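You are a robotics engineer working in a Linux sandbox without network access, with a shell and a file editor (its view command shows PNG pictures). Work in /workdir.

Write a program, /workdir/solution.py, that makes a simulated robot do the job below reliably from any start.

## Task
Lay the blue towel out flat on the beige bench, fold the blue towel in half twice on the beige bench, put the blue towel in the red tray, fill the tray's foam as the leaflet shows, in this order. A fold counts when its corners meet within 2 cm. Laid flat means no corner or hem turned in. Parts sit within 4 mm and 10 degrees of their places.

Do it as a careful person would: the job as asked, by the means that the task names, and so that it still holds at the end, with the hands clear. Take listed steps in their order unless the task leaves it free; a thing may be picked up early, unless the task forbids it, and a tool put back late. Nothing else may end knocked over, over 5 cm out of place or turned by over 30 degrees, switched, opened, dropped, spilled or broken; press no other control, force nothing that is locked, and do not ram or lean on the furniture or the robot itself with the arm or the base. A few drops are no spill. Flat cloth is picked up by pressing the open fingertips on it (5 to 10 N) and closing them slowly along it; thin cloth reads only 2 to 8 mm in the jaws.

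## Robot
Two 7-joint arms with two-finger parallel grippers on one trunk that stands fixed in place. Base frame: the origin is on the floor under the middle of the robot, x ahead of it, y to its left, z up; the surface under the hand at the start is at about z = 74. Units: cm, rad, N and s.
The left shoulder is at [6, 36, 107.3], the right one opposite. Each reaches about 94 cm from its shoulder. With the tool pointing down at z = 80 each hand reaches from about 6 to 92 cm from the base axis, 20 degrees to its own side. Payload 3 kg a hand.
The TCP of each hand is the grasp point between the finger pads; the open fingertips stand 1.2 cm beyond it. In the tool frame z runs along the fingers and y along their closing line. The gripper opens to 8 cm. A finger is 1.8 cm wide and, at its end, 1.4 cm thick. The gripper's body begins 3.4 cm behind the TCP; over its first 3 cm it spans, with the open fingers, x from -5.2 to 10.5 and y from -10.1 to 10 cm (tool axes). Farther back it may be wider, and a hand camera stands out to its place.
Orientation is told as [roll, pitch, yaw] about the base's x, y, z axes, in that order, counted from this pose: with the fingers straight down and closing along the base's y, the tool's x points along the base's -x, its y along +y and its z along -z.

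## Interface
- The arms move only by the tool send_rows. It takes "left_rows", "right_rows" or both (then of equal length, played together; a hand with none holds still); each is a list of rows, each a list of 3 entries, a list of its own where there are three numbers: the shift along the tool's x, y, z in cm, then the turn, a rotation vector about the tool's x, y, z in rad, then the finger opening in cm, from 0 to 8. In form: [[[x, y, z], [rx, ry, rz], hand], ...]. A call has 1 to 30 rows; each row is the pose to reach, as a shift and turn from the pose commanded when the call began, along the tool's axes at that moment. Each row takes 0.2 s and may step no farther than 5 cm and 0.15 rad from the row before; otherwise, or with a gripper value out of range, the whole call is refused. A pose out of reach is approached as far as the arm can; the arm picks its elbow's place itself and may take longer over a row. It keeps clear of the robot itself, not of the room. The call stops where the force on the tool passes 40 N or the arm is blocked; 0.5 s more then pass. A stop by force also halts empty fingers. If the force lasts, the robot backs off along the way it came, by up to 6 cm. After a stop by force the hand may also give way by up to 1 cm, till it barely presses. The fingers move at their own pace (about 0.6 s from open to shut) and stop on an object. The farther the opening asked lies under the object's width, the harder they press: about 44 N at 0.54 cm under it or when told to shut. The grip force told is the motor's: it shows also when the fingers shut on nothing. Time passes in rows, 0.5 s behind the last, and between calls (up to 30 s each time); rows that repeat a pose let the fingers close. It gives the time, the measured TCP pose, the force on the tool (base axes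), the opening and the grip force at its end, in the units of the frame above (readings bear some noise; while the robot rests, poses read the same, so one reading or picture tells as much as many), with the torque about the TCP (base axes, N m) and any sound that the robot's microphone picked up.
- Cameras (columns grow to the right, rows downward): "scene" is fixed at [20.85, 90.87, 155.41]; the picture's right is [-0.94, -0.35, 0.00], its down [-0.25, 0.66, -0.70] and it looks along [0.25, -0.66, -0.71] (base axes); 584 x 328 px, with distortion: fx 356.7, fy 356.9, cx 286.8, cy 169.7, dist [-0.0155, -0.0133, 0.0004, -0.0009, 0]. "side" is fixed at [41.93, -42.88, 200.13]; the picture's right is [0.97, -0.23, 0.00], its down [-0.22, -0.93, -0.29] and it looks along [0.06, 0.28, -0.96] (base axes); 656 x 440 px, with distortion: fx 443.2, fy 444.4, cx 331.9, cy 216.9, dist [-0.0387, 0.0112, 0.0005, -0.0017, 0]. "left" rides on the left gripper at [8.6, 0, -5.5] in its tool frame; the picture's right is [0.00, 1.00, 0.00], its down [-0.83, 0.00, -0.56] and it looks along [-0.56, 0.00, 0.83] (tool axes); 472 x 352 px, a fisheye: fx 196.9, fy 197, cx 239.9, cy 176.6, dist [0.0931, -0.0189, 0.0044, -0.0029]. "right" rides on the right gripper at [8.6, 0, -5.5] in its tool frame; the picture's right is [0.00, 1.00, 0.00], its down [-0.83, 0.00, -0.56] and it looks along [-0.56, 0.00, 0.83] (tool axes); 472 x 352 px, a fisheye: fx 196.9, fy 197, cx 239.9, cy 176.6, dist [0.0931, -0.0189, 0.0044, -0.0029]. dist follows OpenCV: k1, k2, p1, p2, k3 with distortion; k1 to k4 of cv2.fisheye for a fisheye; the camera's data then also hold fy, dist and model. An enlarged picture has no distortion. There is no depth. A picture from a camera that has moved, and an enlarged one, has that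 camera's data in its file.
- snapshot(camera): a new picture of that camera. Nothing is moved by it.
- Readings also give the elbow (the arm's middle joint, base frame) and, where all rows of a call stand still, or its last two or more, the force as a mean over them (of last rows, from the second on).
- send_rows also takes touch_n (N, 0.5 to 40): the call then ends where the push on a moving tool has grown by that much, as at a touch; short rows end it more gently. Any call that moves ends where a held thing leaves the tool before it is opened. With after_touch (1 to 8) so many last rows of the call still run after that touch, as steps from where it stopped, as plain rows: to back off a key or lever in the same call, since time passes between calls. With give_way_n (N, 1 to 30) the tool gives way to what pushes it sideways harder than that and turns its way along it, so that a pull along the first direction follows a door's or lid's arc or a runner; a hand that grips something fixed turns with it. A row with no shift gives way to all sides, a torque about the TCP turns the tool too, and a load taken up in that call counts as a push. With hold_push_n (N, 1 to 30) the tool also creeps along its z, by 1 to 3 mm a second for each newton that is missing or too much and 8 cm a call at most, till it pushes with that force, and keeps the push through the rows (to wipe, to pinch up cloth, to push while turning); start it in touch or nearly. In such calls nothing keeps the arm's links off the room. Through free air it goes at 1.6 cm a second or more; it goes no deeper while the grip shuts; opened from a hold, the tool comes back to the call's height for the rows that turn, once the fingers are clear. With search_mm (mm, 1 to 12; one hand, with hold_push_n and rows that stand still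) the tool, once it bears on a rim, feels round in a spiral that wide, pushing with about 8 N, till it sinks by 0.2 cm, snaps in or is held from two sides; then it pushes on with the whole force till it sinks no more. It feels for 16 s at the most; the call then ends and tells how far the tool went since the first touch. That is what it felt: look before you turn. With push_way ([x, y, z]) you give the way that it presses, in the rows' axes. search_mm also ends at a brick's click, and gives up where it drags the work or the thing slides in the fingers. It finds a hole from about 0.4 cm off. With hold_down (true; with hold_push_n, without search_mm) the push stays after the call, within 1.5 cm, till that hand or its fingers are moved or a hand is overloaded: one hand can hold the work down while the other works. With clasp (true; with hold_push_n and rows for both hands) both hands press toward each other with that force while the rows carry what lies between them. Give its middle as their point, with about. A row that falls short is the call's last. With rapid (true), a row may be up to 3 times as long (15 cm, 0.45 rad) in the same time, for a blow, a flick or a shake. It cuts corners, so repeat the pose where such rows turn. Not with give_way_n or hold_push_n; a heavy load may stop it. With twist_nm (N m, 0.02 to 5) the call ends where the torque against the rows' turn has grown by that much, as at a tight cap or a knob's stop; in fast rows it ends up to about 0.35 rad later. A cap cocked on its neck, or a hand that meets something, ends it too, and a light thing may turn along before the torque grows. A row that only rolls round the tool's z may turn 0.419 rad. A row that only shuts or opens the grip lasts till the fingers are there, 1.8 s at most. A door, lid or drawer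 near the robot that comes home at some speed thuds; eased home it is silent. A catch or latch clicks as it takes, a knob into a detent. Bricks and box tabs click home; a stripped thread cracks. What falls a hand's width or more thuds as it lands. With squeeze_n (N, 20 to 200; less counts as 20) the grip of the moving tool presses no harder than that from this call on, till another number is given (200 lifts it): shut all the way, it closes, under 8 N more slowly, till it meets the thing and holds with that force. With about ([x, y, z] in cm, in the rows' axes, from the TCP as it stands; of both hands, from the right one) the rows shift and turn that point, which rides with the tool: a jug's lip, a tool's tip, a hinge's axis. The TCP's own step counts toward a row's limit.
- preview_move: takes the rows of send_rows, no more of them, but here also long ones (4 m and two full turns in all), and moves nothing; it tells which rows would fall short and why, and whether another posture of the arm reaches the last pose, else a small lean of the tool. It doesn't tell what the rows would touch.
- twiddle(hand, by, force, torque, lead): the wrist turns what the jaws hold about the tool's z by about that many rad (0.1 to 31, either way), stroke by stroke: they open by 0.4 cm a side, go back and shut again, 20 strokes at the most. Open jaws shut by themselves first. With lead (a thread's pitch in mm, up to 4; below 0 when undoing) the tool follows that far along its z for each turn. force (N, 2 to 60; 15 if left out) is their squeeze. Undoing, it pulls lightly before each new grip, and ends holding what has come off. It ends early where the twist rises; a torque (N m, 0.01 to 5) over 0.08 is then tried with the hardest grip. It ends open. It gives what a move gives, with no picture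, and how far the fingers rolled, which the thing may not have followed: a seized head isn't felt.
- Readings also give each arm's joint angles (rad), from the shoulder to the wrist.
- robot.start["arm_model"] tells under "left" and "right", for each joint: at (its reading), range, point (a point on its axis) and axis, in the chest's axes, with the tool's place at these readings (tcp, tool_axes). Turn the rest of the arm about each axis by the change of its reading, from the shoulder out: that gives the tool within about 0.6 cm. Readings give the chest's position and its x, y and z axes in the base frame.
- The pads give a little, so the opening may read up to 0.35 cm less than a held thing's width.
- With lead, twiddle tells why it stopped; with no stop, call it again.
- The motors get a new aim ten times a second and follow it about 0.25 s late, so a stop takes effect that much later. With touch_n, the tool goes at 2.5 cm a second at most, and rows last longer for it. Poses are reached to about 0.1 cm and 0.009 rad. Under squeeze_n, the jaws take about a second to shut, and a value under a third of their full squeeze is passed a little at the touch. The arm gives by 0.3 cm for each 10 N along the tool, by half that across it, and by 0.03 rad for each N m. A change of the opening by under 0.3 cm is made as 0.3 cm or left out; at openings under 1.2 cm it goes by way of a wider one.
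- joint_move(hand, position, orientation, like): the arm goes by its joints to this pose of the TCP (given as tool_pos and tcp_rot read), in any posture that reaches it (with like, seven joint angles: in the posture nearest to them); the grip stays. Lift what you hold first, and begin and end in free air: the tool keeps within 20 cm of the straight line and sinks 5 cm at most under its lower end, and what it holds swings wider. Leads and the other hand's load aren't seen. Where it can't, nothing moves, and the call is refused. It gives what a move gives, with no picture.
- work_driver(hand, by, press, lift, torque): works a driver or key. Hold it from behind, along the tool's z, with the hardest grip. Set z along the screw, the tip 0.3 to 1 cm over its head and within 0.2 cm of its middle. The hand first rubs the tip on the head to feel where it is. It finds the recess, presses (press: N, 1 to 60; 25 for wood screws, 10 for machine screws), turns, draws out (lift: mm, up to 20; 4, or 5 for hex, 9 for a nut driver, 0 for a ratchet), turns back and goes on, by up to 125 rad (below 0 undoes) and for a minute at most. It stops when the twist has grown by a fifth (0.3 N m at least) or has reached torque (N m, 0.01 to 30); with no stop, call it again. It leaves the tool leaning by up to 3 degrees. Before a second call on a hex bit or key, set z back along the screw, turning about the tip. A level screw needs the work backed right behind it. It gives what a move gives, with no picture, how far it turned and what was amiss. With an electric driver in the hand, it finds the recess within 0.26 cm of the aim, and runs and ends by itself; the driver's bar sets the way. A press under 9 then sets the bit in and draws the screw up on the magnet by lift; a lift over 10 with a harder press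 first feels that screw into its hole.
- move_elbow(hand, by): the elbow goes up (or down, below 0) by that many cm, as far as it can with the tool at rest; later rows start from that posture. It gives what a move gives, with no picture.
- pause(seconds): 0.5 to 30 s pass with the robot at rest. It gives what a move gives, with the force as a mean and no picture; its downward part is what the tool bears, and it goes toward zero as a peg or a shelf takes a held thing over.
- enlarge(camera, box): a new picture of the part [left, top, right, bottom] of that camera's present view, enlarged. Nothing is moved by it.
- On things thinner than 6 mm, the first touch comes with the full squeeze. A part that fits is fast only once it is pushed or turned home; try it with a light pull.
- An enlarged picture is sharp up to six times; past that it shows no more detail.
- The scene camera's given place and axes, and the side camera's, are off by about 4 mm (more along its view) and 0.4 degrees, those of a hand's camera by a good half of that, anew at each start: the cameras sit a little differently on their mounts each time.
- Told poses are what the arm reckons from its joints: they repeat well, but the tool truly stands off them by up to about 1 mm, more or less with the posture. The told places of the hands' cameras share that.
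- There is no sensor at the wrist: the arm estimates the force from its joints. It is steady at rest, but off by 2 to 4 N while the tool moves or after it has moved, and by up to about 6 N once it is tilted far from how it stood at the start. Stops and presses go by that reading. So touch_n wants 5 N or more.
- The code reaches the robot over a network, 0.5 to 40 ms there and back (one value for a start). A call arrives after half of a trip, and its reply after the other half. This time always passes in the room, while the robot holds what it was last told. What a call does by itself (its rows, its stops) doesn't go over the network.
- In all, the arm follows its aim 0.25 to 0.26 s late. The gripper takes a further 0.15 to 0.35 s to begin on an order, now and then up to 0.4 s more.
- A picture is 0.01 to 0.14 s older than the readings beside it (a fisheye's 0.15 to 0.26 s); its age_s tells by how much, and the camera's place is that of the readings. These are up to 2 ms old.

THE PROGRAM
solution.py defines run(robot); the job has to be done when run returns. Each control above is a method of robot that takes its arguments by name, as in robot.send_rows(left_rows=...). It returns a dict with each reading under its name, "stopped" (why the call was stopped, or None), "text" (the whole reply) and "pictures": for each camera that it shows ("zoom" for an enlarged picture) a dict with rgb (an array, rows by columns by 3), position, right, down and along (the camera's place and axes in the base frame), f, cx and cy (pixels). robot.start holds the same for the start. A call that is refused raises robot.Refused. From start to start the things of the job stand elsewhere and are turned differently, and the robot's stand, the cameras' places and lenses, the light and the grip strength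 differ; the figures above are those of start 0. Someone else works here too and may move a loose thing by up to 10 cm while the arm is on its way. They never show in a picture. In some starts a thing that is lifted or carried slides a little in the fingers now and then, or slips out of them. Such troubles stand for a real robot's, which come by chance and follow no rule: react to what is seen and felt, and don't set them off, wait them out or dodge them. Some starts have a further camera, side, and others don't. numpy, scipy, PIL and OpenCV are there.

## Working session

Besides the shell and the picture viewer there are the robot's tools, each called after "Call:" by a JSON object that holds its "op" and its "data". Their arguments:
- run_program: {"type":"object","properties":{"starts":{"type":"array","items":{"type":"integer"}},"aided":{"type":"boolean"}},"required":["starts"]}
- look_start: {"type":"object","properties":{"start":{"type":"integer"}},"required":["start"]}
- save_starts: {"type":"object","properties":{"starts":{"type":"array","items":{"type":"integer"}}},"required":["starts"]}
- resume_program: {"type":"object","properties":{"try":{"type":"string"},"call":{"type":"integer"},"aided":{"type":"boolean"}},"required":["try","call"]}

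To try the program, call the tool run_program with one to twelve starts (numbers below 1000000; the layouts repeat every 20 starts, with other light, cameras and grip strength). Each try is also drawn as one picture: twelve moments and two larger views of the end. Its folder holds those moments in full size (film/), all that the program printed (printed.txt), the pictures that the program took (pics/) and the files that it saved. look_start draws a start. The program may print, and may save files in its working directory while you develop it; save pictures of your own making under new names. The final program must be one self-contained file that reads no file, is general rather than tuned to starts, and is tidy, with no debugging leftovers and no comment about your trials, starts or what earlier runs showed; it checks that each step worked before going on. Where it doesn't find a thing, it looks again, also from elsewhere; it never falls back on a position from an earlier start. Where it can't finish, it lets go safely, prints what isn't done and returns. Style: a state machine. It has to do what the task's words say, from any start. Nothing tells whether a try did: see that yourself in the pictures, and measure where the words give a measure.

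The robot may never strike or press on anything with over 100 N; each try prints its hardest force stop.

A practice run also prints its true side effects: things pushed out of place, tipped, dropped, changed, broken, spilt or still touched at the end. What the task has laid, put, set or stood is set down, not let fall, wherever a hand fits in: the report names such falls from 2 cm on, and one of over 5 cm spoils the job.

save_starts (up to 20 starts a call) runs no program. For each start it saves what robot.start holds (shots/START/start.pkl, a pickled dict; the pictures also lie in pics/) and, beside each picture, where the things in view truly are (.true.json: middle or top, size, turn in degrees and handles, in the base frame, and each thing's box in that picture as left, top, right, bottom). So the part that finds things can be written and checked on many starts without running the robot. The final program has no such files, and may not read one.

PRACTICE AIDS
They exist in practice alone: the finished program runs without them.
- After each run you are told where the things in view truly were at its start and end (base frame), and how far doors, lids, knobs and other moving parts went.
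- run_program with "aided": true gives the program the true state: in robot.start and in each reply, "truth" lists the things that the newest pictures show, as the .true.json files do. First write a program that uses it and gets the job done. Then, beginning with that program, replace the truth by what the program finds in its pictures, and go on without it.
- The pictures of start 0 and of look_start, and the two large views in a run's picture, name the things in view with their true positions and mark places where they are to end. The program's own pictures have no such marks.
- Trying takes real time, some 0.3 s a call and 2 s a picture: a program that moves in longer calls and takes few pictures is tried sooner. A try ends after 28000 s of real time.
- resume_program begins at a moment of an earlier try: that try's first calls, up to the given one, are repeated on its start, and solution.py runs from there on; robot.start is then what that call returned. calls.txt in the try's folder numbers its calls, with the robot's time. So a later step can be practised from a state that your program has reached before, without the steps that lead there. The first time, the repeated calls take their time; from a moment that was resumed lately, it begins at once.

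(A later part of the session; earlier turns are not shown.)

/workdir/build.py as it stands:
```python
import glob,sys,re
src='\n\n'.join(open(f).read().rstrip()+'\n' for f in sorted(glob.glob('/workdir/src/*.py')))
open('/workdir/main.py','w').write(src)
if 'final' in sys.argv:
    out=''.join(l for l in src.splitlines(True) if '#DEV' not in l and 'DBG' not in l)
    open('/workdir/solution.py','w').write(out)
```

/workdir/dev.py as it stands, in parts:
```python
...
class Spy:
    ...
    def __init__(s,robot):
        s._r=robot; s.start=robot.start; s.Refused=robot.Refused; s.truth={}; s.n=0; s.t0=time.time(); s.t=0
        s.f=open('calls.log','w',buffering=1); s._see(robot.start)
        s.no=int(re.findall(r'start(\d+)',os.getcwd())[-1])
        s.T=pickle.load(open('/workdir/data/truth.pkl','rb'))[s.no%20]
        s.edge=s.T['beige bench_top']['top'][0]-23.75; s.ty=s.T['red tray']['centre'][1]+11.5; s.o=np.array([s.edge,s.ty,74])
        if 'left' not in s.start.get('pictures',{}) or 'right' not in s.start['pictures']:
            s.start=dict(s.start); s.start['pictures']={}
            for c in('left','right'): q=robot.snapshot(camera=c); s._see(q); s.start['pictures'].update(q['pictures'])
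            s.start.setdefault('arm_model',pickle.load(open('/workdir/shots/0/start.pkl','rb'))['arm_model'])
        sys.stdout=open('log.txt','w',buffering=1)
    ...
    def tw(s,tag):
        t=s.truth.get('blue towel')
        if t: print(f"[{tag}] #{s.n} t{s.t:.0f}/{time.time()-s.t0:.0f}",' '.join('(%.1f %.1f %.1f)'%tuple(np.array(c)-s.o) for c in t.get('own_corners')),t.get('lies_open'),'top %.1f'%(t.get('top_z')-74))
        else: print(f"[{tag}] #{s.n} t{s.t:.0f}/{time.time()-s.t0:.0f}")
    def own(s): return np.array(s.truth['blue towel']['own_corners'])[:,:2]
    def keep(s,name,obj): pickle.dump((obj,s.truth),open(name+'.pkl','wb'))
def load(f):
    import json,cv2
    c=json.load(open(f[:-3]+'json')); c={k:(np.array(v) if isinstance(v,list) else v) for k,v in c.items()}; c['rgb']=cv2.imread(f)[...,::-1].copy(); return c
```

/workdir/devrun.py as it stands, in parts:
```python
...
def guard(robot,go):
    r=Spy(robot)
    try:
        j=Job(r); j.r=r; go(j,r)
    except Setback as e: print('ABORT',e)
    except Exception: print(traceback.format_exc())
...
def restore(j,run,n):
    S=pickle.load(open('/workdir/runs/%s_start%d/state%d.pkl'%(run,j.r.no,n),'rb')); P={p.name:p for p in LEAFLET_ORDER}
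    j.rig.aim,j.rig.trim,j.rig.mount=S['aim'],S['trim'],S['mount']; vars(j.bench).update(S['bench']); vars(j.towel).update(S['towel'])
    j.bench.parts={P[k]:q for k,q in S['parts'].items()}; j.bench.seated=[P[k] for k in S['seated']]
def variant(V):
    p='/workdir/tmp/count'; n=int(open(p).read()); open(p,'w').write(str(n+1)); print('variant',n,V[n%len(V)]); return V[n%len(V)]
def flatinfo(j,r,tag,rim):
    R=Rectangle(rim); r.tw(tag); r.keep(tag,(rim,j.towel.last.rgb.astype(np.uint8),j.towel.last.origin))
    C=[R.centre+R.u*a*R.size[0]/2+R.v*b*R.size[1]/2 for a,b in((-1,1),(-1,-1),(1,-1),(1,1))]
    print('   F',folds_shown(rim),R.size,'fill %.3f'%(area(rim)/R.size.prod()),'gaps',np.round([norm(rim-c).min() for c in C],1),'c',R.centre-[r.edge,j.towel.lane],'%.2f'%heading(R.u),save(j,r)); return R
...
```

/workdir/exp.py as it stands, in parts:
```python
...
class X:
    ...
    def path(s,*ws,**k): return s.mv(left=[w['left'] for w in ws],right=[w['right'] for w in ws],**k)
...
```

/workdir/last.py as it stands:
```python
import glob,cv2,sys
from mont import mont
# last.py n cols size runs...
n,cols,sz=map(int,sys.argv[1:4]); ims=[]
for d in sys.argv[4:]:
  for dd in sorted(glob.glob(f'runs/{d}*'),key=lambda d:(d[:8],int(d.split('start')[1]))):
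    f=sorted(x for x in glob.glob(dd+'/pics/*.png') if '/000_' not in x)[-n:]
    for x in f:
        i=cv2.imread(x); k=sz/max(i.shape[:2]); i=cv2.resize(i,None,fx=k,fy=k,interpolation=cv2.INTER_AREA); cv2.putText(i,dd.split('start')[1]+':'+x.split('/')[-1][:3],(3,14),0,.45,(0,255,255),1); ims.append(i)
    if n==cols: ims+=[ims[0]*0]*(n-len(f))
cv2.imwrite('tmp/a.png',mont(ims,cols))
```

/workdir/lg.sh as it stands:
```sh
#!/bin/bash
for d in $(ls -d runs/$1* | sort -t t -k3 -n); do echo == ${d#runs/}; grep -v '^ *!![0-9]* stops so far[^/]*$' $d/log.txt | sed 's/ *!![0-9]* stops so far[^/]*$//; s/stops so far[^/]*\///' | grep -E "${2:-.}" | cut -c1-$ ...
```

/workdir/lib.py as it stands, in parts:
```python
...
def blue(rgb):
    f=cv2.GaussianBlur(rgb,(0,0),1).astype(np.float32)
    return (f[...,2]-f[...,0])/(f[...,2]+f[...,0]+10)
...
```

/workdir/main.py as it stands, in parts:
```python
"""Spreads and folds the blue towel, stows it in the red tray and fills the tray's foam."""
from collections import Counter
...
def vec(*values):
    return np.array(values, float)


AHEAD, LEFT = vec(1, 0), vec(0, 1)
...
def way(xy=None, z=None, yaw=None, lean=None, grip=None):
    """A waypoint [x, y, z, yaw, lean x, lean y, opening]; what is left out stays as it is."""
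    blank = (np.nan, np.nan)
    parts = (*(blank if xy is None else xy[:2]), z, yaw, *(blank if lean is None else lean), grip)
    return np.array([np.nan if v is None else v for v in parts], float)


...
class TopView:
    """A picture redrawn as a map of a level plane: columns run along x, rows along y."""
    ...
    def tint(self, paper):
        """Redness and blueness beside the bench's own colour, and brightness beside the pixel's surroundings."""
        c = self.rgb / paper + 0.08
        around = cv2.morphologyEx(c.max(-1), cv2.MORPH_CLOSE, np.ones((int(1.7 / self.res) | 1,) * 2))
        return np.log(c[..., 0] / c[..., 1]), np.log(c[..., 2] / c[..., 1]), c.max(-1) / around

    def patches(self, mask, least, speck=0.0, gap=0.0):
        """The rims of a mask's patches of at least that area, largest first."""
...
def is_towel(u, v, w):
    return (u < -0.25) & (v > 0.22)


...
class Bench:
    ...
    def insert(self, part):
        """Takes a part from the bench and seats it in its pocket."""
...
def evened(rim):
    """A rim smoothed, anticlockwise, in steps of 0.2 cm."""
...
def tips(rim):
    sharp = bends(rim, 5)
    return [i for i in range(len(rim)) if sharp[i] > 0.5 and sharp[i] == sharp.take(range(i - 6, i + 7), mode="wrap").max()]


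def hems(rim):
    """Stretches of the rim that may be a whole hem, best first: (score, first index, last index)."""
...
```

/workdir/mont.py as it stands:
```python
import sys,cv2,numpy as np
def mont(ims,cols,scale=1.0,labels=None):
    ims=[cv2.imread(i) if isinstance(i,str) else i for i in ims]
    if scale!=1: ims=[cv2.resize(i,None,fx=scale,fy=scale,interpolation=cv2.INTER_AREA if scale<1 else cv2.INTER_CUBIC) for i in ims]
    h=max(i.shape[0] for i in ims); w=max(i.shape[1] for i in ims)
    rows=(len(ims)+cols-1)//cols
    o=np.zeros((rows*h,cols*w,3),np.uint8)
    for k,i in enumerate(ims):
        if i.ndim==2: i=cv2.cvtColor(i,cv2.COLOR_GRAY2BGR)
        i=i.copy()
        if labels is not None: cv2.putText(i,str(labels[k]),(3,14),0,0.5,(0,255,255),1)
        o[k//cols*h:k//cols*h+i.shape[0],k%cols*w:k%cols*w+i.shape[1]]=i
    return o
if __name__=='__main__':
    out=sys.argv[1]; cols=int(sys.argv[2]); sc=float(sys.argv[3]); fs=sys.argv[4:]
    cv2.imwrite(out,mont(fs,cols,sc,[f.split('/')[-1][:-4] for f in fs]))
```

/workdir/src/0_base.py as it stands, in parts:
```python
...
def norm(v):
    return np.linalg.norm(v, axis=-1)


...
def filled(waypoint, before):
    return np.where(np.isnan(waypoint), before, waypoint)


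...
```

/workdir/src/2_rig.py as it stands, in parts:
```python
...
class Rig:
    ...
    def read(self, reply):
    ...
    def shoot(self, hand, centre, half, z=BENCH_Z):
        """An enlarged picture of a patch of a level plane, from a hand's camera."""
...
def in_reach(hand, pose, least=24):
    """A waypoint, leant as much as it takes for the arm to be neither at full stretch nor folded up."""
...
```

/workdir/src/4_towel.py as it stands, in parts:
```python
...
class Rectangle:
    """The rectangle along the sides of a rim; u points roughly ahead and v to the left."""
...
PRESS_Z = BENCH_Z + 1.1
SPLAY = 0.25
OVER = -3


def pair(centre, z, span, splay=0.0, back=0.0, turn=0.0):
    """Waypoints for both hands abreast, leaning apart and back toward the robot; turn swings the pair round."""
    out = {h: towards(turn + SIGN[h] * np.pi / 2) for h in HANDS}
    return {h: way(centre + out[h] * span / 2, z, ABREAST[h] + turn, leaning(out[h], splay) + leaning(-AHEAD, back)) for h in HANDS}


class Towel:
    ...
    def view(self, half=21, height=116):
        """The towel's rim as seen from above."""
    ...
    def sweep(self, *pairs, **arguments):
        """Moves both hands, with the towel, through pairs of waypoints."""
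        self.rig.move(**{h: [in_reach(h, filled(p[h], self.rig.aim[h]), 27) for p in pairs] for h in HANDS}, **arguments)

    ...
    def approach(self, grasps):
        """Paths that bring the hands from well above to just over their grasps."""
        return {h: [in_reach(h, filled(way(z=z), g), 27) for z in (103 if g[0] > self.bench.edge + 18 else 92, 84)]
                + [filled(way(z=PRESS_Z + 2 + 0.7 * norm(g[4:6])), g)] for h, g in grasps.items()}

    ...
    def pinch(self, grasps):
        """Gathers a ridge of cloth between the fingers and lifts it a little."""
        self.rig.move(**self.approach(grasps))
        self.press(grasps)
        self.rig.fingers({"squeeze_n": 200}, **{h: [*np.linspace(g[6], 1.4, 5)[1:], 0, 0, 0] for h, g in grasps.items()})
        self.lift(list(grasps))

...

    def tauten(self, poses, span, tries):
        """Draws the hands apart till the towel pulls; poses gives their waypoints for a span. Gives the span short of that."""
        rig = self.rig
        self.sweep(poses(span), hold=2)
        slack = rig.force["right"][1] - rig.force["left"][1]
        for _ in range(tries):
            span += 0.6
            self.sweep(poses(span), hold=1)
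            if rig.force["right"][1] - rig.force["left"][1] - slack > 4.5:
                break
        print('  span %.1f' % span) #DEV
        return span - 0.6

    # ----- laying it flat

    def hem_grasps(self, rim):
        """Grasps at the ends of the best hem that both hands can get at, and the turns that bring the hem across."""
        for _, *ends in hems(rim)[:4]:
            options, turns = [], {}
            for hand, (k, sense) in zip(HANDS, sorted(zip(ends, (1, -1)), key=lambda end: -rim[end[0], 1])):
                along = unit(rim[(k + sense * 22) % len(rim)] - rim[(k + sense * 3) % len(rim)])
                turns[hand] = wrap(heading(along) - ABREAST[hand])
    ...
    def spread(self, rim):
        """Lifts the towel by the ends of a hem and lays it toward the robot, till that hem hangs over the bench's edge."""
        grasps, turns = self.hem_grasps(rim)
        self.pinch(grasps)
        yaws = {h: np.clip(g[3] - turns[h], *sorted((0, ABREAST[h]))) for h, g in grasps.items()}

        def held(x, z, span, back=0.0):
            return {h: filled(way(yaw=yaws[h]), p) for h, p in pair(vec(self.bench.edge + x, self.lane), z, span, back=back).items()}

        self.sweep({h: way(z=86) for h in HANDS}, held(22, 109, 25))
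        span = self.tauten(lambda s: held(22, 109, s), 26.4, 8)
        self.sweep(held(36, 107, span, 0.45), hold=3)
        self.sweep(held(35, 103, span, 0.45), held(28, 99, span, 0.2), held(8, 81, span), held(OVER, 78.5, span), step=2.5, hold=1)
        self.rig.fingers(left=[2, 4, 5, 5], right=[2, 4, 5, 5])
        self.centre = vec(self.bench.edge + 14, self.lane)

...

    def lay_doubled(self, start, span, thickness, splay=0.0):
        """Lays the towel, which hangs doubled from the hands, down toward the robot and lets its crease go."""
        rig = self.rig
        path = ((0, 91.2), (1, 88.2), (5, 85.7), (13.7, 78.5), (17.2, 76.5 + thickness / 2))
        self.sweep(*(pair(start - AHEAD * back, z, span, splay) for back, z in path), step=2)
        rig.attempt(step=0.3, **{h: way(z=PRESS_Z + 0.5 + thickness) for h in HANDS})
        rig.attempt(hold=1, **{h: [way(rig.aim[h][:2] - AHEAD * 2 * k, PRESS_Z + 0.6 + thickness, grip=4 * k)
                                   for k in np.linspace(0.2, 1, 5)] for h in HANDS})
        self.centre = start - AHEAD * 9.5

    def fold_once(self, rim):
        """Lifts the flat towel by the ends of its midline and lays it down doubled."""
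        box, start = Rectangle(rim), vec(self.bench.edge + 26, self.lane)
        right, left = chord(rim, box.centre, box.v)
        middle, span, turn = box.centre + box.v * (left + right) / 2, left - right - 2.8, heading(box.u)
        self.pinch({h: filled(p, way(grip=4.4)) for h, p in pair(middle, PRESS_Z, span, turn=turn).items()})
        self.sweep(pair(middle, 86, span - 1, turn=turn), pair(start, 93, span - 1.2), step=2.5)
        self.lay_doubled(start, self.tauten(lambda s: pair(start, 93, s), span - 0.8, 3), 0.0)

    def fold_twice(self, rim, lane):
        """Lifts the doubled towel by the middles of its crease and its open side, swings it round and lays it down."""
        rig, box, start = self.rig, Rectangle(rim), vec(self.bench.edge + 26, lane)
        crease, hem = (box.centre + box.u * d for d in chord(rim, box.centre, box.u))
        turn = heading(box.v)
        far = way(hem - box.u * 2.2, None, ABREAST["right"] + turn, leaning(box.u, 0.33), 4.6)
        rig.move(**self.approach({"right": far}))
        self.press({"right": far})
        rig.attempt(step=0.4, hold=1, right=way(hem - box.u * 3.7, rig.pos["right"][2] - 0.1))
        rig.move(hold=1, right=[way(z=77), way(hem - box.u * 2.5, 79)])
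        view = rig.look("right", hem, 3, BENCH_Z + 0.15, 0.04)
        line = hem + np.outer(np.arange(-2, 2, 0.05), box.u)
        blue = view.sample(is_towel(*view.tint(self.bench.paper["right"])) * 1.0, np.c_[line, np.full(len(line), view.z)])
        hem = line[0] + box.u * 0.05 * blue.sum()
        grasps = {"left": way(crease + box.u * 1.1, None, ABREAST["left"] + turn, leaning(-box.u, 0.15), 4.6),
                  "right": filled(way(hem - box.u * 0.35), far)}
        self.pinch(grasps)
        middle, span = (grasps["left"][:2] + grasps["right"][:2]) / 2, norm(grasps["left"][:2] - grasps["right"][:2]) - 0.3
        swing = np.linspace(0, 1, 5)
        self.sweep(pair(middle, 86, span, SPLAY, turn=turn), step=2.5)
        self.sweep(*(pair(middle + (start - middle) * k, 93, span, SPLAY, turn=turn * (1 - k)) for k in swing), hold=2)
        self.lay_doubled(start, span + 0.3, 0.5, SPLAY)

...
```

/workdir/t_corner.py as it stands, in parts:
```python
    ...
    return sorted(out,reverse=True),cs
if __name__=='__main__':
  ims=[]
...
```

```bash
cd /workdir; ./lg.sh 041
```

```text
== 041_start140
take l bit 0.6 [62.6 14.9 77.2 -0.1  0.   0. ] -1.6 set 0.04 5.37
[heap] #41 t61/136 (17.5 23.5 0.1) (25.8 18.3 1.8) (18.1 12.1 0.1) (1.4 26.1 0.1) 0.3 top 6.0
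@41 t61
  hem 1.8 [array([ 4. , 12. ,  1.1, -1.6,  0. ,  0. ]), array([18.2,  0.8,  1.1,  1.5, -0. ,  0. ])]
  press [(75.38, 10), (75.37, 6)] lifted [0.28, 0.25]
  !!55 stopped in row 2 (left hand): the held thing left the tool
ABORT a move was cut short
== 041_start144
take l bit 0.0 [69.  24.5 77.2 -0.2  0.   0. ] 0.0 set 0.06 2.16
take l gre 0.2 [65.3 15.3 78.  -1.6  0.  -0. ] -1.1 set -0.03 4.81
take l gre 1.5 [65.3 19.3 76.7 -1.5  0.   0. ] -2.9 set -0.05 4.79
[heap] #64 t94/211 (27.8 23.8 0.1) (33.8 15.9 1.3) (29.1 11.3 1.9) (17.9 33.0 0.1) 0.3 top 5.5
@64 t94
  hem 3.8 [array([18.8, 18. ,  1.1, -2. ,  0. , -0. ]), array([28.3,  0.6,  1.1,  1.4, -0. ,  0. ])]
  press [(75.36, 5), (75.36, 7)] lifted [0.25, 0.21]
  span 28.8
[laid] #82 t138/431 (26.2 30.1 0.5) (27.3 -3.4 0.1) (-2.0 -4.6 -4.6) (-1.9 27.9 -5.3) 0.87 top 0.6
   F None [28.18 32.72] fill 1.001 gaps [0.6 0.4 0.4 0.2] c [12.74  0.15] 0.03 @82 t138
  press [(75.42, 5), (75.39, 6)] drawn [array([-2.6,  2.5,  4.2]), array([-2.9, -1.5,  5.3])] -14.5
[flat] #89 t153/480 (35.5 29.4 0.8) (36.0 -3.9 0.1) (2.2 -4.7 0.1) (1.8 28.8 0.1) 1.0 top 0.8
   F 0 [33.5  33.19] fill 1.003 gaps [0.2 0.2 0.3 0.2] c [18.55 -0.14] 0.01 @89 t153
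  press [(75.39, 5), (75.38, 5)] lifted [0.25, 0.25]
  span 31.4
[fold1] #105 t183/616 (23.3 29.2 1.1) (23.0 -4.5 0.2) (22.6 -4.6 0.1) (23.1 29.1 0.8) 0.52 top 1.1
   F 1 [16.71 33.64] fill 1.004 gaps [0.2 0.  0.3 0.2] c [14.84 -0.09] -0.01 @105 t183
  press [(75.68, 8)]  press [(75.51, 5), (75.51, 5)] lifted [0.21, 0.0]
ABORT a hand missed the towel
== 041_start151
take l thr 1.8 [33.3  8.5 77.8 -0.3  0.   0. ] -0.3 set -0.09 2.2
[heap] #44 t69/148 (27.1 18.3 0.1) (31.0 12.1 1.5) (21.8 6.7 0.1) (15.8 29.5 0.1) 0.31 top 5.7
@44 t69
  hem 3.2 [array([17.8, 15.4,  1.1, -2.2,  0. , -0. ]), array([21.8, -2.9,  1.1,  1.2, -0. ,  0. ])]
  press [(75.39, 10), (75.39, 7)] lifted [0.3, 0.24]
  span 27.0
[laid] #59 t100/312 (23.5 30.7 0.8) (26.4 -2.5 0.1) (-1.6 -4.5 -5.7) (-0.7 27.2 -7.7) 0.82 top 0.8
   F None [26.35 32.62] fill 0.999 gaps [1.1 0.2 0.2 0.5] c [12.26  1.22] 0.07 @59 t100
  press [(75.41, 4), (75.41, 10)] drawn [array([-2.5,  0.6,  5.7]), array([-4.2, -0.2,  5.6])] -14.5
[flat] #66 t114/360 (34.5 28.8 0.5) (35.0 -4.5 0.1) (1.0 -4.8 0.1) (1.2 28.3 0.4) 1.0 top 0.9
   F 0 [33.2  33.05] fill 1.000 gaps [0.5 0.1 0.3 0.1] c [18.12  0.15] 0.00 @66 t114
  press [(75.38, 9), (75.42, 7)] lifted [0.23, 0.29]
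  span 31.2
[fold1] #82 t150/550 (22.5 28.6 0.4) (22.4 -5.1 0.3) (22.1 -5.2 0.3) (22.2 28.4 0.1) 0.5 top 1.1
   F 1 [16.61 33.36] fill 1.003 gaps [0.3 0.1 0.2 0.4] c [14.6  -0.25] -0.01 @82 t150
  press [(75.71, 8)]  !!89 left hand: row 7 (row 7: the arm would meet the other arm; short by 0.7 cm and 0.017 rad)
ABORT a move was cut short
== 041_start153
[heap] #31 t45/97 (29.2 17.4 0.1) (35.0 11.9 1.6) (29.6 4.5 1.1) (16.8 24.1 0.1) 0.31 top 5.8
@31 t45
  hem 3.6 [array([16.7, 10.5,  1.1, -1.8,  0. , -0. ]), array([28.3, -6.1,  1.1,  1.5, -0. ,  0. ])]
  press [(75.35, 5), (75.37, 7)] lifted [0.26, 0.26]
  span 27.0
[laid] #46 t80/274 (26.0 30.7 0.2) (27.8 -2.7 0.1) (-2.2 -4.3 -4.3) (-1.4 28.2 -5.0) 0.87 top 0.5
   F None [28.17 32.73] fill 1.000 gaps [0.7 0.3 0.3 0.4] c [12.78  1.25] 0.04 @46 t80
  press [(75.4, 6), (75.41, 8)] drawn [array([-3.4,  0.6,  4.8]), array([-1.8, -1.3,  8.5])] -14.5
[flat] #53 t94/324 (35.8 28.9 0.2) (36.0 -4.4 0.1) (2.2 -4.9 0.1) (2.1 28.5 0.1) 1.0 top 0.6
   F 0 [33.32 33.12] fill 1.001 gaps [0.3 0.1 0.3 0.1] c [18.83 -0.05] -0.00 @53 t94
  press [(75.39, 5), (75.4, 8)] lifted [0.26, 0.26]
  span 31.4
[fold1] #69 t124/466 (23.2 28.8 1.1) (23.0 -4.8 0.6) (22.8 -5.1 0.4) (23.0 28.6 0.9) 0.53 top 1.1
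   F 1 [16.66 33.46] fill 1.004 gaps [0.2 0.1 0.2 0.2] c [14.83  0.12] -0.01 @69 t124
  press [(75.7, 10)]  press [(75.5, 10), (75.46, 4)] lifted [0.21, 0.0]
ABORT a hand missed the towel
== 041_start158
take l oil 0.8 [31.9 32.3 78.3  1.3 -0.7  0.2] 0.8   !!20 stopped in row 5 (left hand): the held thing left the tool
SETBACK a move was cut short
take l oil 0.1 [33.8 34.5 78.3  1.3 -0.7  0.2] 0.8 set 0.00 3.1
take l thr 3.2 [41.3 29.6 77.8 -0.2  0.   0. ] 0.0 set -0.08 2.22
take l ear 1.9 [47.1 24.4 77.   0.8 -0.   0. ] -1.6 set 0.01 2.55
[heap] #77 t125/273 (32.0 21.2 0.1) (39.6 18.0 0.1) (39.0 9.3 1.0) (18.5 20.3 0.1) 0.31 top 5.6
@77 t125
  hem 3.4 [array([19.7,  6.3,  1.1, -1.4,  0. ,  0. ]), array([37.5, -2.3,  1.1,  2. , -0. , -0. ])]
  press [(75.35, 9), (75.36, 8)] lifted [0.23, 0.25]
  span 27.6
[laid] #93 t164/470 (25.3 31.0 0.1) (25.4 -2.5 0.1) (-2.1 -2.5 -6.6) (-1.0 30.3 -6.1) 0.81 top 0.8
   F None [26.4  32.13] fill 0.999 gaps [0.2 0.2 0.5 0.4] c [12.29  1.77] 0.01 @93 t164
  press [(75.37, 5), (75.41, 8)] drawn [array([-2.4,  0.3,  5.8]), array([-3.8,  1.6,  6.1])] -14.5
[flat] #100 t178/516 (35.1 29.2 0.1) (35.4 -4.2 0.1) (1.6 -4.4 0.1) (1.5 28.8 0.1) 1.0 top 0.6
   F 0 [33.1  32.45] fill 1.000 gaps [0.3 0.3 0.1 0.2] c [18.36 -0.04] 0.00 @100 t178
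  press [(75.37, 9), (75.38, 10)] lifted [0.23, 0.25]
  span 30.5
[fold1] #116 t209/666 (22.2 29.2 1.3) (22.5 -4.4 0.2) (21.9 -4.7 0.2) (22.2 29.0 1.1) 0.52 top 1.3
   F 1 [16.51 33.1 ] fill 1.001 gaps [0.1 0.1 0.3 0.4] c [14.27 -0.03] -0.01 @116 t209
  press [(75.69, 11)]  !!125 stopped in row 5 (left hand):  limit at 40 N
  press [(75.59, 2), (75.56, 0)]  !!126 stopped in row 1 (left hand):  limit at 40 N
 lifted [0.23, 0.0]
ABORT a hand missed the towel
== 041_start159
take l thr 2.0 [58.4 24.5 77.8  0.5 -0.   0. ] -0.3 set -0.05 2.2
take l air 2.1 [56.4 19.6 77.2  1.3 -0.   0. ] 0.0 set 0.00 2.01
[heap] #55 t81/179 (32.5 26.8 0.1) (37.0 21.3 2.2) (30.7 12.9 0.1) (17.0 34.0 0.2) 0.3 top 5.8
@55 t81
  hem 2.9 [array([18.4, 18.9,  1.1, -1.8,  0. , -0. ]), array([29.1,  2.2,  1.1,  1.5, -0. ,  0. ])]
  press [(75.4, 8), (75.39, 5)] lifted [0.27, 0.23]
  span 28.2
[laid] #72 t123/388 (26.2 27.7 0.2) (23.0 -5.6 0.2) (-5.3 -0.7 -5.3) (-1.9 27.4 -5.5) 0.8 top 2.1
   F None [26.55 31.68] fill 0.999 gaps [0.8 1.3 1.4 0.1] c [11.67 -0.66] -0.06 @72 t123
  press [(75.43, 4), (75.38, 3)] drawn [array([-3.7, -2. ,  3. ]), array([-3.5,  0.3,  3.3])] -14.5
[flat] #79 t138/434 (35.2 29.1 0.2) (35.9 -4.2 0.2) (2.6 -5.0 0.1) (1.9 27.7 0.1) 1.0 top 0.5
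   F 0 [33.4  32.89] fill 0.997 gaps [0.7 0.2 0.4 0.2] c [18.67 -0.77] 0.02 @79 t138
  press [(75.43, 8), (75.37, 9)] lifted [0.3, 0.27]
  span 31.1
[fold1] #95 t173/598 (23.0 29.3 0.8) (22.2 -4.3 0.4) (21.9 -4.4 0.1) (22.9 29.0 0.6) 0.52 top 0.9
   F 1 [16.58 33.41] fill 1.003 gaps [0.1 0.2 0.4 0.5] c [14.37 -0.04] -0.04 @95 t173
  press [(75.69, 6)]  press [(75.54, 4), (75.45, 1)] lifted [0.23, 0.23]
[fold2] #114 t218/796 (24.0 15.7 0.5) (22.0 14.6 0.1) (22.7 13.6 0.3) (22.6 13.9 1.0) 0.25 top 3.0
   F 2 [16.92 16.47] fill 0.989 gaps [1.2 0.8 1.3 0.1] c [14.87  8.93] 0.06 @114 t218
```

```bash
cd /workdir; sed -n '47,55p' runs/041_start140/calls.log | sed 's/q\[[^]]*\]//g' | cut -c1-230; echo; sed -n '70,80p' runs/041_start153/calls.log | cut -c1-260; echo; sed -n '89p' runs/041_start151/calls.log | cut -c1-260; sed -n '123,125p' runs/041_start158/calls.log | cut -c1-260;  python last.py 3 6 330 041_start144 041_start153 041_start158 041_start159
```

```text
47 send_rows  t77.3 |l4 [39.32,1.44,78.48] [-0.0,-0.0,-1.56] w0.28 F[0.6,1.1,1.2]  |r4 [53.55,-9.96,78.52] [0.0,0.0,1.52] w0.25 F[-0.6,0.5,-1.9] 
48 send_rows  t80.5 |l13 [57.25,1.46,109.06] [-0.0,-0.0,-1.57] w0.28 F[0.6,-7.9,0.2]  |r13 [57.21,-22.93,109.1] [0.0,-0.0,0.0] w0.31 F[-0.3,8.5,-0.2] 
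49 send_rows  t81.6 |l3 [57.31,2.17,109.03] [-0.0,-0.0,-1.57] w0.28 F[1.2,-8.3,1.8]  |r3 [57.24,-23.61,109.17] [0.01,0.0,0.0] w0.26 F[-0.5,8.9,-1.5] 
50 send_rows  t82.5 |l2 [57.29,2.48,109.07] [-0.0,-0.0,-1.57] w0.28 F[1.1,-8.9,1.3]  |r2 [57.28,-23.89,109.16] [0.01,0.0,0.0] w0.26 F[-0.7,9.3,-1.2] 
51 send_rows  t83.5 |l2 [57.34,2.77,109.13] [-0.0,-0.0,-1.57] w0.28 F[0.7,-7.9,2.1]  |r2 [57.22,-24.23,109.16] [0.01,0.0,0.0] w0.26 F[-1.3,10.1,-1.8] 
52 send_rows  t84.4 |l2 [57.35,3.06,109.08] [0.0,-0.0,-1.57] w0.28 F[0.5,-8.3,0.4]  |r2 [57.23,-24.5,109.16] [0.01,0.0,0.0] w0.26 F[-0.6,10.6,-0.8] 
53 send_rows  t85.3 |l2 [57.35,3.34,109.07] [0.0,-0.0,-1.57] w0.28 F[2.1,-8.4,1.5]  |r2 [57.24,-24.82,109.17] [0.01,0.0,0.0] w0.26 F[-0.6,9.9,0.2] 
54 send_rows  t86.2 |l2 [57.32,3.67,109.04] [-0.0,-0.0,-1.57] w0.24 F[1.6,-7.7,1.8]  |r2 [57.27,-25.2,109.12] [0.0,0.0,0.0] w0.26 F[-0.8,7.1,-0.2] 
55 send_rows  t86.9 |l2 [57.4,4.33,108.99] [-0.0,0.0,-1.57] w0.09 F[0.7,0.0,1.9]  |r2 [57.39,-25.76,109.01] [0.0,0.0,-0.0] w0.23 F[0.1,1.4,-1.6]  !! stopped in row 2 (left hand): the held thing left the tool; the commanded pose is

70 send_rows  t130.8 |r29 [56.96,-15.78,77.26] [-0.0,-0.34,3.13] w4.59 F[0.3,-0.9,-0.1] q[-0.8,1.4,1.3,1.8,-1.2,1.4,-2.1]
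71 send_rows  t131.6 |r1 [56.96,-15.82,76.15] [-0.0,-0.34,3.13] w4.59 F[1.2,0.2,3.0] q[-0.7,1.4,1.3,1.8,-1.2,1.4,-2.1]
72 send_rows  t133.1 |r5 [56.99,-15.83,75.7] [-0.0,-0.33,3.13] w4.59 F[-2.3,-2.9,9.5] q[-0.7,1.4,1.3,1.8,-1.2,1.4,-2.1]
73 send_rows  t134.6 |r5 [55.6,-15.79,75.72] [-0.0,-0.33,3.13] w4.59 F[3.7,-1.3,4.4] q[-0.8,1.4,1.3,1.9,-1.2,1.4,-2.1]
74 send_rows  t135.7 |r3 [56.62,-15.86,78.93] [-0.0,-0.34,3.13] w4.59 F[0.0,-1.3,0.3] q[-0.8,1.4,1.3,1.9,-1.2,1.4,-2.1]
75 enlarge camera=right box=[167,99,311,184]
76 send_rows  t139.7 |l17 [43.65,-15.72,77.19] [0.0,-0.16,-0.01] w4.59 F[0.4,-2.2,0.1] q[0.2,1.0,0.8,1.8,-1.2,0.8,1.7] |r17 [59.19,-15.8,77.28] [-0.0,-0.34,3.13] w4.59 F[0.9,-0.3,0.8] q[-0.7,1.4,1.3,1.8,-1.2,1.4,-2.2]
77 send_rows  t140.4 |l1 [43.7,-15.7,76.07] [0.0,-0.16,-0.01] w4.59 F[-1.9,0.0,0.7] q[0.2,1.0,0.8,1.8,-1.2,0.8,1.7] |r1 [59.16,-15.83,76.23] [-0.0,-0.33,3.13] w4.59 F[0.9,-1.1,3.0] q[-0.7,1.4,1.3,1.8,-1.2,1.4,-2.2]
78 send_rows  t141.9 |l5 [43.76,-15.71,75.5] [0.0,-0.16,-0.01] w4.59 F[-2.0,0.9,9.9] q[0.2,1.0,0.8,1.8,-1.2,0.8,1.7] |r5 [59.15,-15.81,75.46] [0.0,-0.33,3.13] w4.6 F[2.0,-2.8,4.4] q[-0.7,1.4,1.2,1.8,-1.2,1.4,-2.2]
79 send_rows squeeze_n=200 t149.7 |l7 [43.75,-15.79,75.5] [-0.0,-0.15,-0.01] w0.43 F[0.5,-2.1,8.5] q[0.2,1.0,0.8,1.8,-1.2,0.8,1.7] |r7 [59.21,-15.83,75.47] [0.0,-0.33,3.13] w0.0 F[1.6,-0.9,7.0] q[-0.7,1.4,1.2,1.8,-1.2,1.4,-2.2]
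80 send_rows  t151.0 |l4 [43.71,-15.72,78.39] [-0.0,-0.15,-0.01] w0.21 F[-0.1,-2.1,-1.6] q[0.2,0.9,0.8,1.8,-1.1,0.8,1.6] |r4 [59.11,-15.86,78.47] [0.0,-0.33,3.13] w0.0 F[2.0,-2.0,-1.1] q[-0.7,1.4,1.3,1.8,-1.2,1.4,-2.2]

89 send_rows  t163.2 |l17 [40.79,-4.11,97.06] [0.03,-0.09,-0.29] w4.58 F[0.4,0.8,1.3] q[-0.5,0.3,1.4,2.3,-0.5,0.8,0.9] |r17 [52.28,-16.22,95.85] [-0.0,-0.33,3.13] w4.6 F[-0.1,1.0,-1.9] q[-1.8,-0.3,2.1,2.1,0.4,1.2,-3.0] !! left hand out of reach,approached as f
123 send_rows  t224.2 |l17 [33.1,5.0,77.17] [0.0,-0.15,-0.01] w4.56 F[0.4,-1.9,0.1] q[-0.3,0.7,1.0,2.5,-1.5,0.6,2.0] |r17 [48.08,4.87,77.35] [0.0,-0.34,3.14] w4.58 F[-1.5,0.0,-0.1] q[-0.3,1.4,1.2,1.8,-1.1,1.3,-1.8]
124 send_rows  t224.9 |l1 [33.18,5.05,76.06] [0.0,-0.15,-0.01] w4.56 F[1.2,-2.3,1.2] q[-0.3,0.7,0.9,2.5,-1.6,0.6,2.0] |r1 [48.11,4.84,76.27] [0.0,-0.34,3.14] w4.58 F[-0.5,0.3,0.5] q[-0.3,1.4,1.2,1.7,-1.1,1.3,-1.8]
125 send_rows  t226.8 |l5 [33.25,5.1,75.59] [0.0,-0.15,-0.01] w4.56 F[1.6,-1.7,1.6] q[-0.3,0.7,0.9,2.5,-1.6,0.6,2.0] |r5 [48.12,4.92,75.56] [0.0,-0.34,3.14] w4.58 F[-1.8,0.9,0.4] q[-0.3,1.4,1.2,1.7,-1.1,1.3,-1.8] !! stopped in row 5 (left hand): the force on t
```

View /workdir/tmp/a.png

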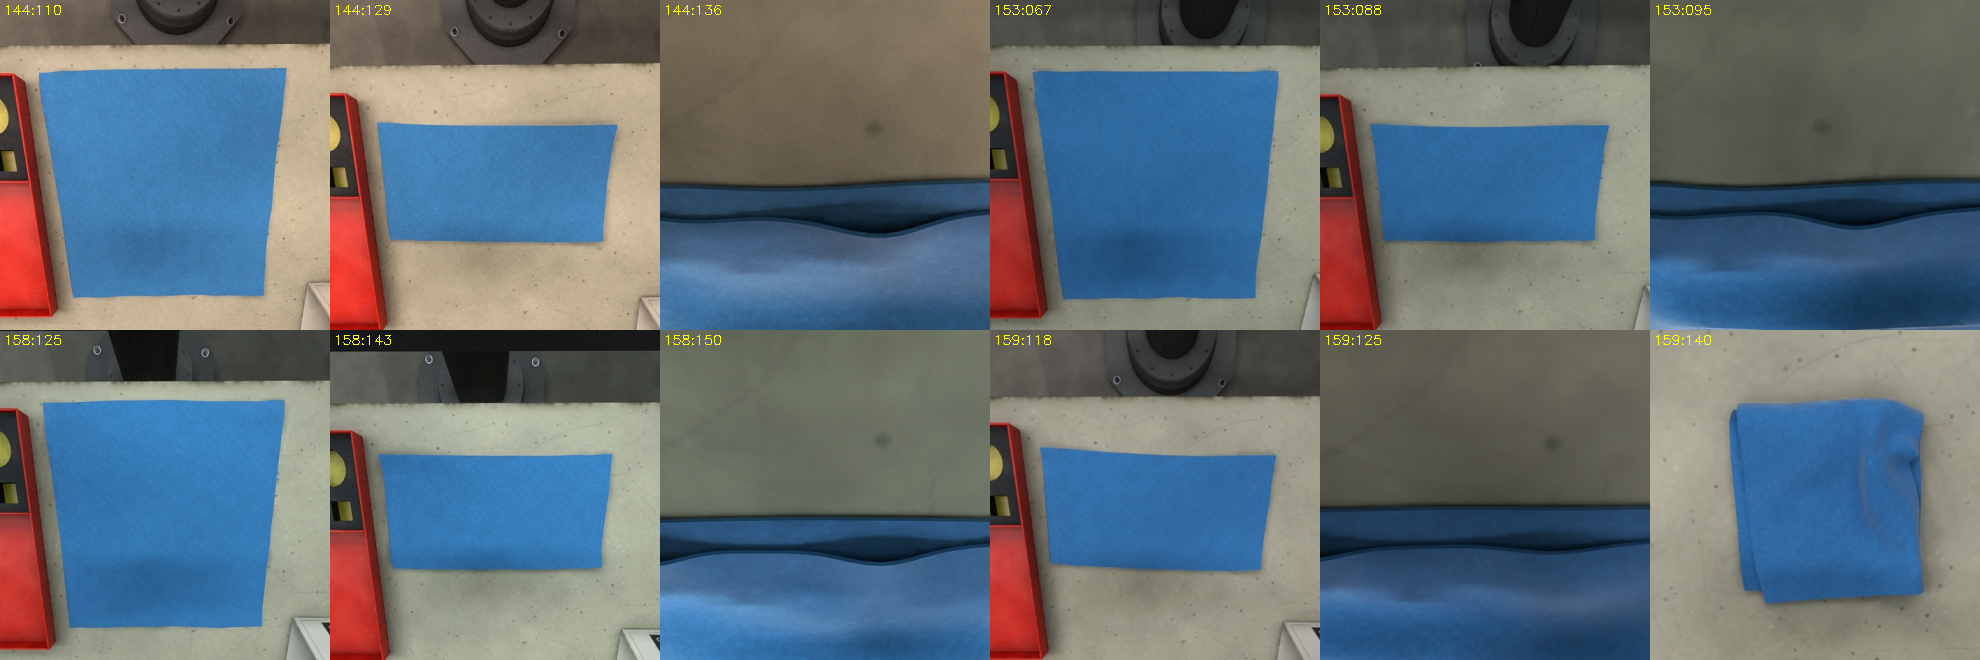

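```bash
cd /workdir; cat > heapshow.py <<'E'
import sys,glob,json,pickle
from main import *
from dev import load
from mont import mont
def heapim(cam,centre,own=None,half=17,res=.1,label=''):
    v=TopView(cam,centre,half,74.2,res); paper=np.median(v.rgb[v.seen&(v.rgb[...,2]<v.rgb[...,0]*1.05)&(v.rgb.min(-1)>70)],0)
    rim=evened(v.patches(is_towel(*v.tint(paper)),30)[0]); im=np.ascontiguousarray(np.clip(v.rgb*1.15,0,255).astype(np.uint8)[...,::-1]); px=lambda p:tuple(int(k) for k in (np.array(p[:2])-v.origin)/res)
    for k in tips(rim): cv2.circle(im,px(rim[k]),3,(0,255,255),1)
    H=hems(rim)
    for n,(s,i,j) in enumerate(H[:2]): cv2.line(im,px(rim[i]),px(rim[j]),[(0,0,255),(0,160,255)][n],1)
    if own is not None:
        for n,c in enumerate(own): cv2.putText(im,str(n),px(c),0,.45,(255,255,255),1); cv2.circle(im,px(c),2,(255,255,255),-1)
    cv2.putText(im,label+' '+' '.join('%.1f'%h[0] for h in H[:3]),(2,12),0,.45,(0,0,0),1); return im
if __name__=='__main__':
    T=pickle.load(open('data/truth.pkl','rb')); ims=[]
    for a in sys.argv[1:]:
        run,n=a.split(':'); no=int(run.split('start')[1]); t=T[no%20]['blue towel']
        ims.append(heapim(load(glob.glob(f'runs/{run}/pics/{n}_zoom.png')[0]),t['centre'],t['own_corners'],label=str(no)))
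    cv2.imwrite('tmp/a.png',mont(ims,5))
E
ls runs/041_start140/pics/*zoom.png | tail -1; ls data; n=$(ls runs/041_start140/pics/*zoom.png | tail -1 | sed 's/.*\///; s/_.*//'); python heapshow.py 041_start140:$n; cat t_corner.py | head -30
```

```text
runs/041_start140/pics/051_zoom.png
close111.pkl
close137.pkl
close22.pkl
close44.pkl
close66.pkl
close89.pkl
survey0.pkl
survey1.pkl
survey10.pkl
survey11.pkl
survey12.pkl
survey13.pkl
survey14.pkl
survey15.pkl
survey16.pkl
survey17.pkl
survey18.pkl
survey19.pkl
survey2.pkl
survey3.pkl
survey4.pkl
survey5.pkl
survey6.pkl
survey7.pkl
survey8.pkl
survey9.pkl
truth.pkl
import pickle,numpy as np,cv2
from lib import *
from mont import mont
def bends(P,k):
    a=P-np.roll(P,k,0); b=np.roll(P,-k,0)-P
    return np.arctan2(a[:,0]*b[:,1]-a[:,1]*b[:,0],(a*b).sum(1))
def hems(P):
    N=len(P); t=bends(P,5); T=bends(P,12)
    cs=[i for i in range(N) if t[i]>.55 and t[i]==t[np.arange(i-6,i+7)%N].max()]
    out=[]
    for i in cs:
        for j in cs:
            n=(j-i)%N
            if not 110<n<190: continue
            k=np.arange(i+8,i+n-7)%N
            rough=np.maximum(-t[k]-.2,0).sum()*.2+np.maximum(t[k]-.6,0).sum()*.2
            sc=min(T[i],1.5)+min(T[j],1.5)+.5*(min(t[i],1.3)+min(t[j],1.3))-abs(n*.2-31.5)*.25-rough*1.5
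            out.append((sc,i,j,n*.2,rough))
    return sorted(out,reverse=True),cs
if __name__=='__main__':
  ims=[]
  for s in range(20):
    d=pickle.load(open(f'data/survey{s}.pkl','rb')); c=d['towel']; P=outline(c); H,cs=hems(P)
    im=c['rgb'][...,::-1].copy(); pr=lambda p:tuple(project(c,[p[0],p[1],p[2] if len(p)>2 else 74.3]).astype(int).tolist())
    C=np.array(d['truth']['blue towel']['own_corners'])
    for k,q in enumerate(C): cv2.putText(im,str(k),pr(q),0,.7,(0,255,255),2); cv2.circle(im,pr(q),3,(0,255,255),-1)
    for i in cs: cv2.circle(im,pr(P[i]),4,(255,255,255),1)
    sc,i,j,L,r=H[0]
    for k in(i,j): cv2.circle(im,pr(P[k]),9,(0,0,255),2)
    print(s,'sc %.2f L %.1f r %.2f'%(sc,L,r),'2nd %.2f'%(H[1][0] if len(H)>1 else -9),'err',np.linalg.norm(P[i]-C[3,:2]).round(1),np.linalg.norm(P[j]-C[2,:2]).round(1),'chord %.0f'%np.linalg.norm(P[i]-P[j]))
```

View /workdir/tmp/a.png

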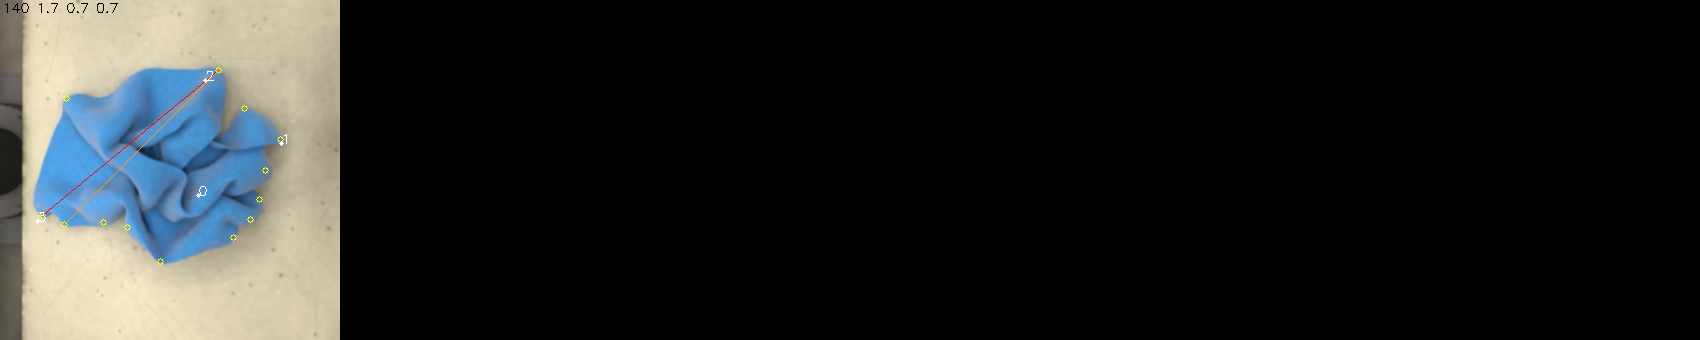

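```bash
cd /workdir; python - <<'E'
p='src/4_towel.py'; s=open(p).read()
a=s.index('    def tauten('); b=s.index('    # ----- laying it flat')
s=s[:a]+'''    def tauten(self, poses, spans):
        """Draws the hands apart, through the waypoints that poses gives for each span, till the towel pulls; gives the span before."""
        rig, pulls = self.rig, []
        for span in spans:
            self.sweep(poses(span), hold=1)
            pulls.append(rig.force["right"][1] - rig.force["left"][1])
            if pulls[-1] - pulls[0] > 5:
                break
        print('  span %.1f' % span, np.round(pulls).astype(int)) #DEV
        return spans[len(pulls) - 2]

'''+s[b:]
s=s.replace("held(22, 109, 25))\n        span = self.tauten(lambda s: held(22, 109, s), 26.4, 8)","held(22, 109, 19))\n        span = self.tauten(lambda s: held(22, 109, s), (20, 22.5, 24.5, 26, 27, 28, 29, 30))")
s=s.replace("self.tauten(lambda s: pair(start, 93, s), span - 0.8, 3), 0.0)","self.tauten(lambda s: pair(start, 93, s, back=0.45), span + vec(-0.8, -0.2, 0.4, 1.0)), 0.0, back=0.45)")
s=s.replace("pair(start, 93, span - 1.2), step=2.5)","pair(start, 93, span - 1.2, back=0.45), step=2.5)")
s=s.replace("box, start = Rectangle(rim), vec(self.bench.edge + 26, self.lane)","box, start = Rectangle(rim), vec(np.clip(59, self.bench.edge + 26, self.bench.leaflet[0] - 1.5), self.lane)")
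s=s.replace("def lay_doubled(self, start, span, thickness, splay=0.0):","def lay_doubled(self, start, span, thickness, splay=0.0, back=0.0):")
s=s.replace("path = ((0, 91.2), (1, 88.2), (5, 85.7), (13.7, 78.5), (17.2, 76.5 + thickness / 2))","path = ((0, 91.2, back), (1, 88.2, back), (5, 85.7, back), (13.7, 78.5, 0), (17.2, 76.5 + thickness / 2, 0))")
s=s.replace("pair(start - AHEAD * back, z, span, splay) for back, z in path","pair(start - AHEAD * run, z, span, splay, lean) for run, z, lean in path")
s=s.replace('''        return {h: [in_reach(h, filled(way(z=z), g), 27) for z in (103 if g[0] > self.bench.edge + 18 else 92, 84)]
                + [filled(way(z=PRESS_Z + 2 + 0.7 * norm(g[4:6])), g)] for h, g in grasps.items()}''','''        paths = {}
        for hand, grasp in grasps.items():
            high = 103 if hand == "left" and grasp[0] > self.bench.leaflet[0] - 12 else 90
            paths[hand] = [in_reach(hand, filled(way(z=min(z, self.rig.aim[hand][2])), grasp), 27) for z in (high, 84)]
            paths[hand].append(filled(way(z=PRESS_Z + 2 + 0.7 * norm(grasp[4:6])), grasp))
        return paths''')
s=s.replace("rig, box, start = self.rig, Rectangle(rim), vec(self.bench.edge + 26, lane)","rig, box, start = self.rig, Rectangle(rim), vec(max(58, self.bench.edge + 26), lane)")
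s=s.replace("way(hem - box.u * 3.7, rig.pos","way(hem - box.u * (2.2 + V['slide']), rig.pos").replace("way(hem - box.u * 0.35), far)","way(hem - box.u * V['inset']), far)")
s=s.replace("SPLAY = 0.25\n","SPLAY = 0.25\nV = dict(slide=2.0, inset=0.95) #DEV\n")
s=s.replace("        hem = line[0] + box.u * 0.05 * blue.sum()\n","        print(' hem', line[0] + box.u * 0.05 * blue.sum() - hem) #DEV\n        hem = line[0] + box.u * 0.05 * blue.sum()\n")
s=s.replace("        self.pinch(grasps)\n        middle, span = (grasps","        self.pinch(grasps)\n        rig.shoot('right', hem, 4, 78) #DEV\n        middle, span = (grasps")
open(p,'w').write(s)
s=open('dev.py').read()
s=s.replace("""t.get('lies_open'),'top %.1f'%(t.get('top_z')-74))""","""t.get('lies_open'),'top %.1f'%(t.get('top_z')-74),s.meet())""").replace("    def own(s):","""    def meet(s):
        o=s.own(); d=sorted(np.linalg.norm(o[i]-o[k]) for i in range(4) for k in range(i))
        return 'MEET %.1f'%d[-1] if d[-1]<8 else 'meet %.1f'%d[1] if d[1]<8 else ''
    def own(s):""")
open('dev.py','w').write(s)
E
python build.py; cat > solution.py <<'E'
import sys
sys.path.insert(0,'/workdir')
from devrun import *
def run(robot): guard(robot,go)
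def go(j,r):
    t=j.towel; n={158:100,153:69,144:105,151:82,159:95}[r.no]; restore(j,'041',n)
    main.V.update(variant([dict(slide=2.0,inset=.95)]))
    rim=t.view()
    if r.no==158: t.fold_once(rim); rim=t.view(); flatinfo(j,r,'fold1',rim)
    t.fold_twice(rim,t.lane+(0 if r.no==158 else 8)); rim=t.view(13,105); flatinfo(j,r,'fold2',rim)
E
echo 0 > tmp/count
```

```text
(no output)
```

Call:
{"op": "resume_program", "data": {"try": "041_start158", "call": 100, "aided": true}}

```text
start 158: the program ran to its end; ended at 257 s after 41 calls; force stops 0; side effects: none; picture: runs/042_start158/film.png
truly, at the start (base frame, cm): blue towel middle [56.2, 10.2, 75.9], its own corners [[58.0, 13.7, 74.1], [65.6, 10.5, 74.1], [64.9, 1.8, 75.0], [44.5, 12.8, 74.1]], 31% lying open; beige bench top [49.8, 13.0, 74.0], turned -90.0 degrees; red tray top [53.0, -19.0, 74.4], turned -90.0 degrees; grease tin middle [40.0, 40.3, 75.8], turned -160.0 degrees; oil bottle middle [32.1, 32.5, 78.3], turned -145.0 degrees; threadlock bottle middle [41.5, 29.6, 77.5], turned -128.0 degrees; bit case middle [37.6, 50.3, 76.1], turned 25.0 degrees; earplug case middle [47.3, 24.5, 76.0], turned 139.0 degrees; air coupling middle [55.1, 56.3, 76.1], turned -89.0 degrees; leaflet middle [66.9, 47.7, 88.3], turned -91.0 degrees; red tray middle [46.5, -19.0, 75.5], turned -90.0 degrees
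truly, at the end (base frame, cm): blue towel middle [47.1, 5.2, 74.6], its own corners [[55.6, -2.1, 75.3], [50.3, -1.6, 74.1], [54.9, -2.8, 74.6], [55.5, -2.5, 75.4]], 26% lying open; beige bench top [49.8, 13.0, 74.0], turned -90.0 degrees; red tray top [53.1, -25.8, 74.4], turned -90.0 degrees; grease tin middle [40.0, 40.3, 75.8], turned -160.0 degrees; oil bottle middle [34.2, 63.3, 78.3], turned -164.0 degrees; threadlock bottle middle [50.2, 38.0, 77.5], turned -115.0 degrees; bit case middle [37.6, 50.3, 76.1], turned 25.0 degrees; earplug case middle [48.0, 47.8, 76.0], turned 0.0 degrees; air coupling middle [55.1, 56.3, 76.1], turned -89.0 degrees; leaflet middle [66.9, 47.7, 88.3], turned -91.0 degrees; red tray middle [46.6, -25.8, 75.5], turned -90.0 degrees
```

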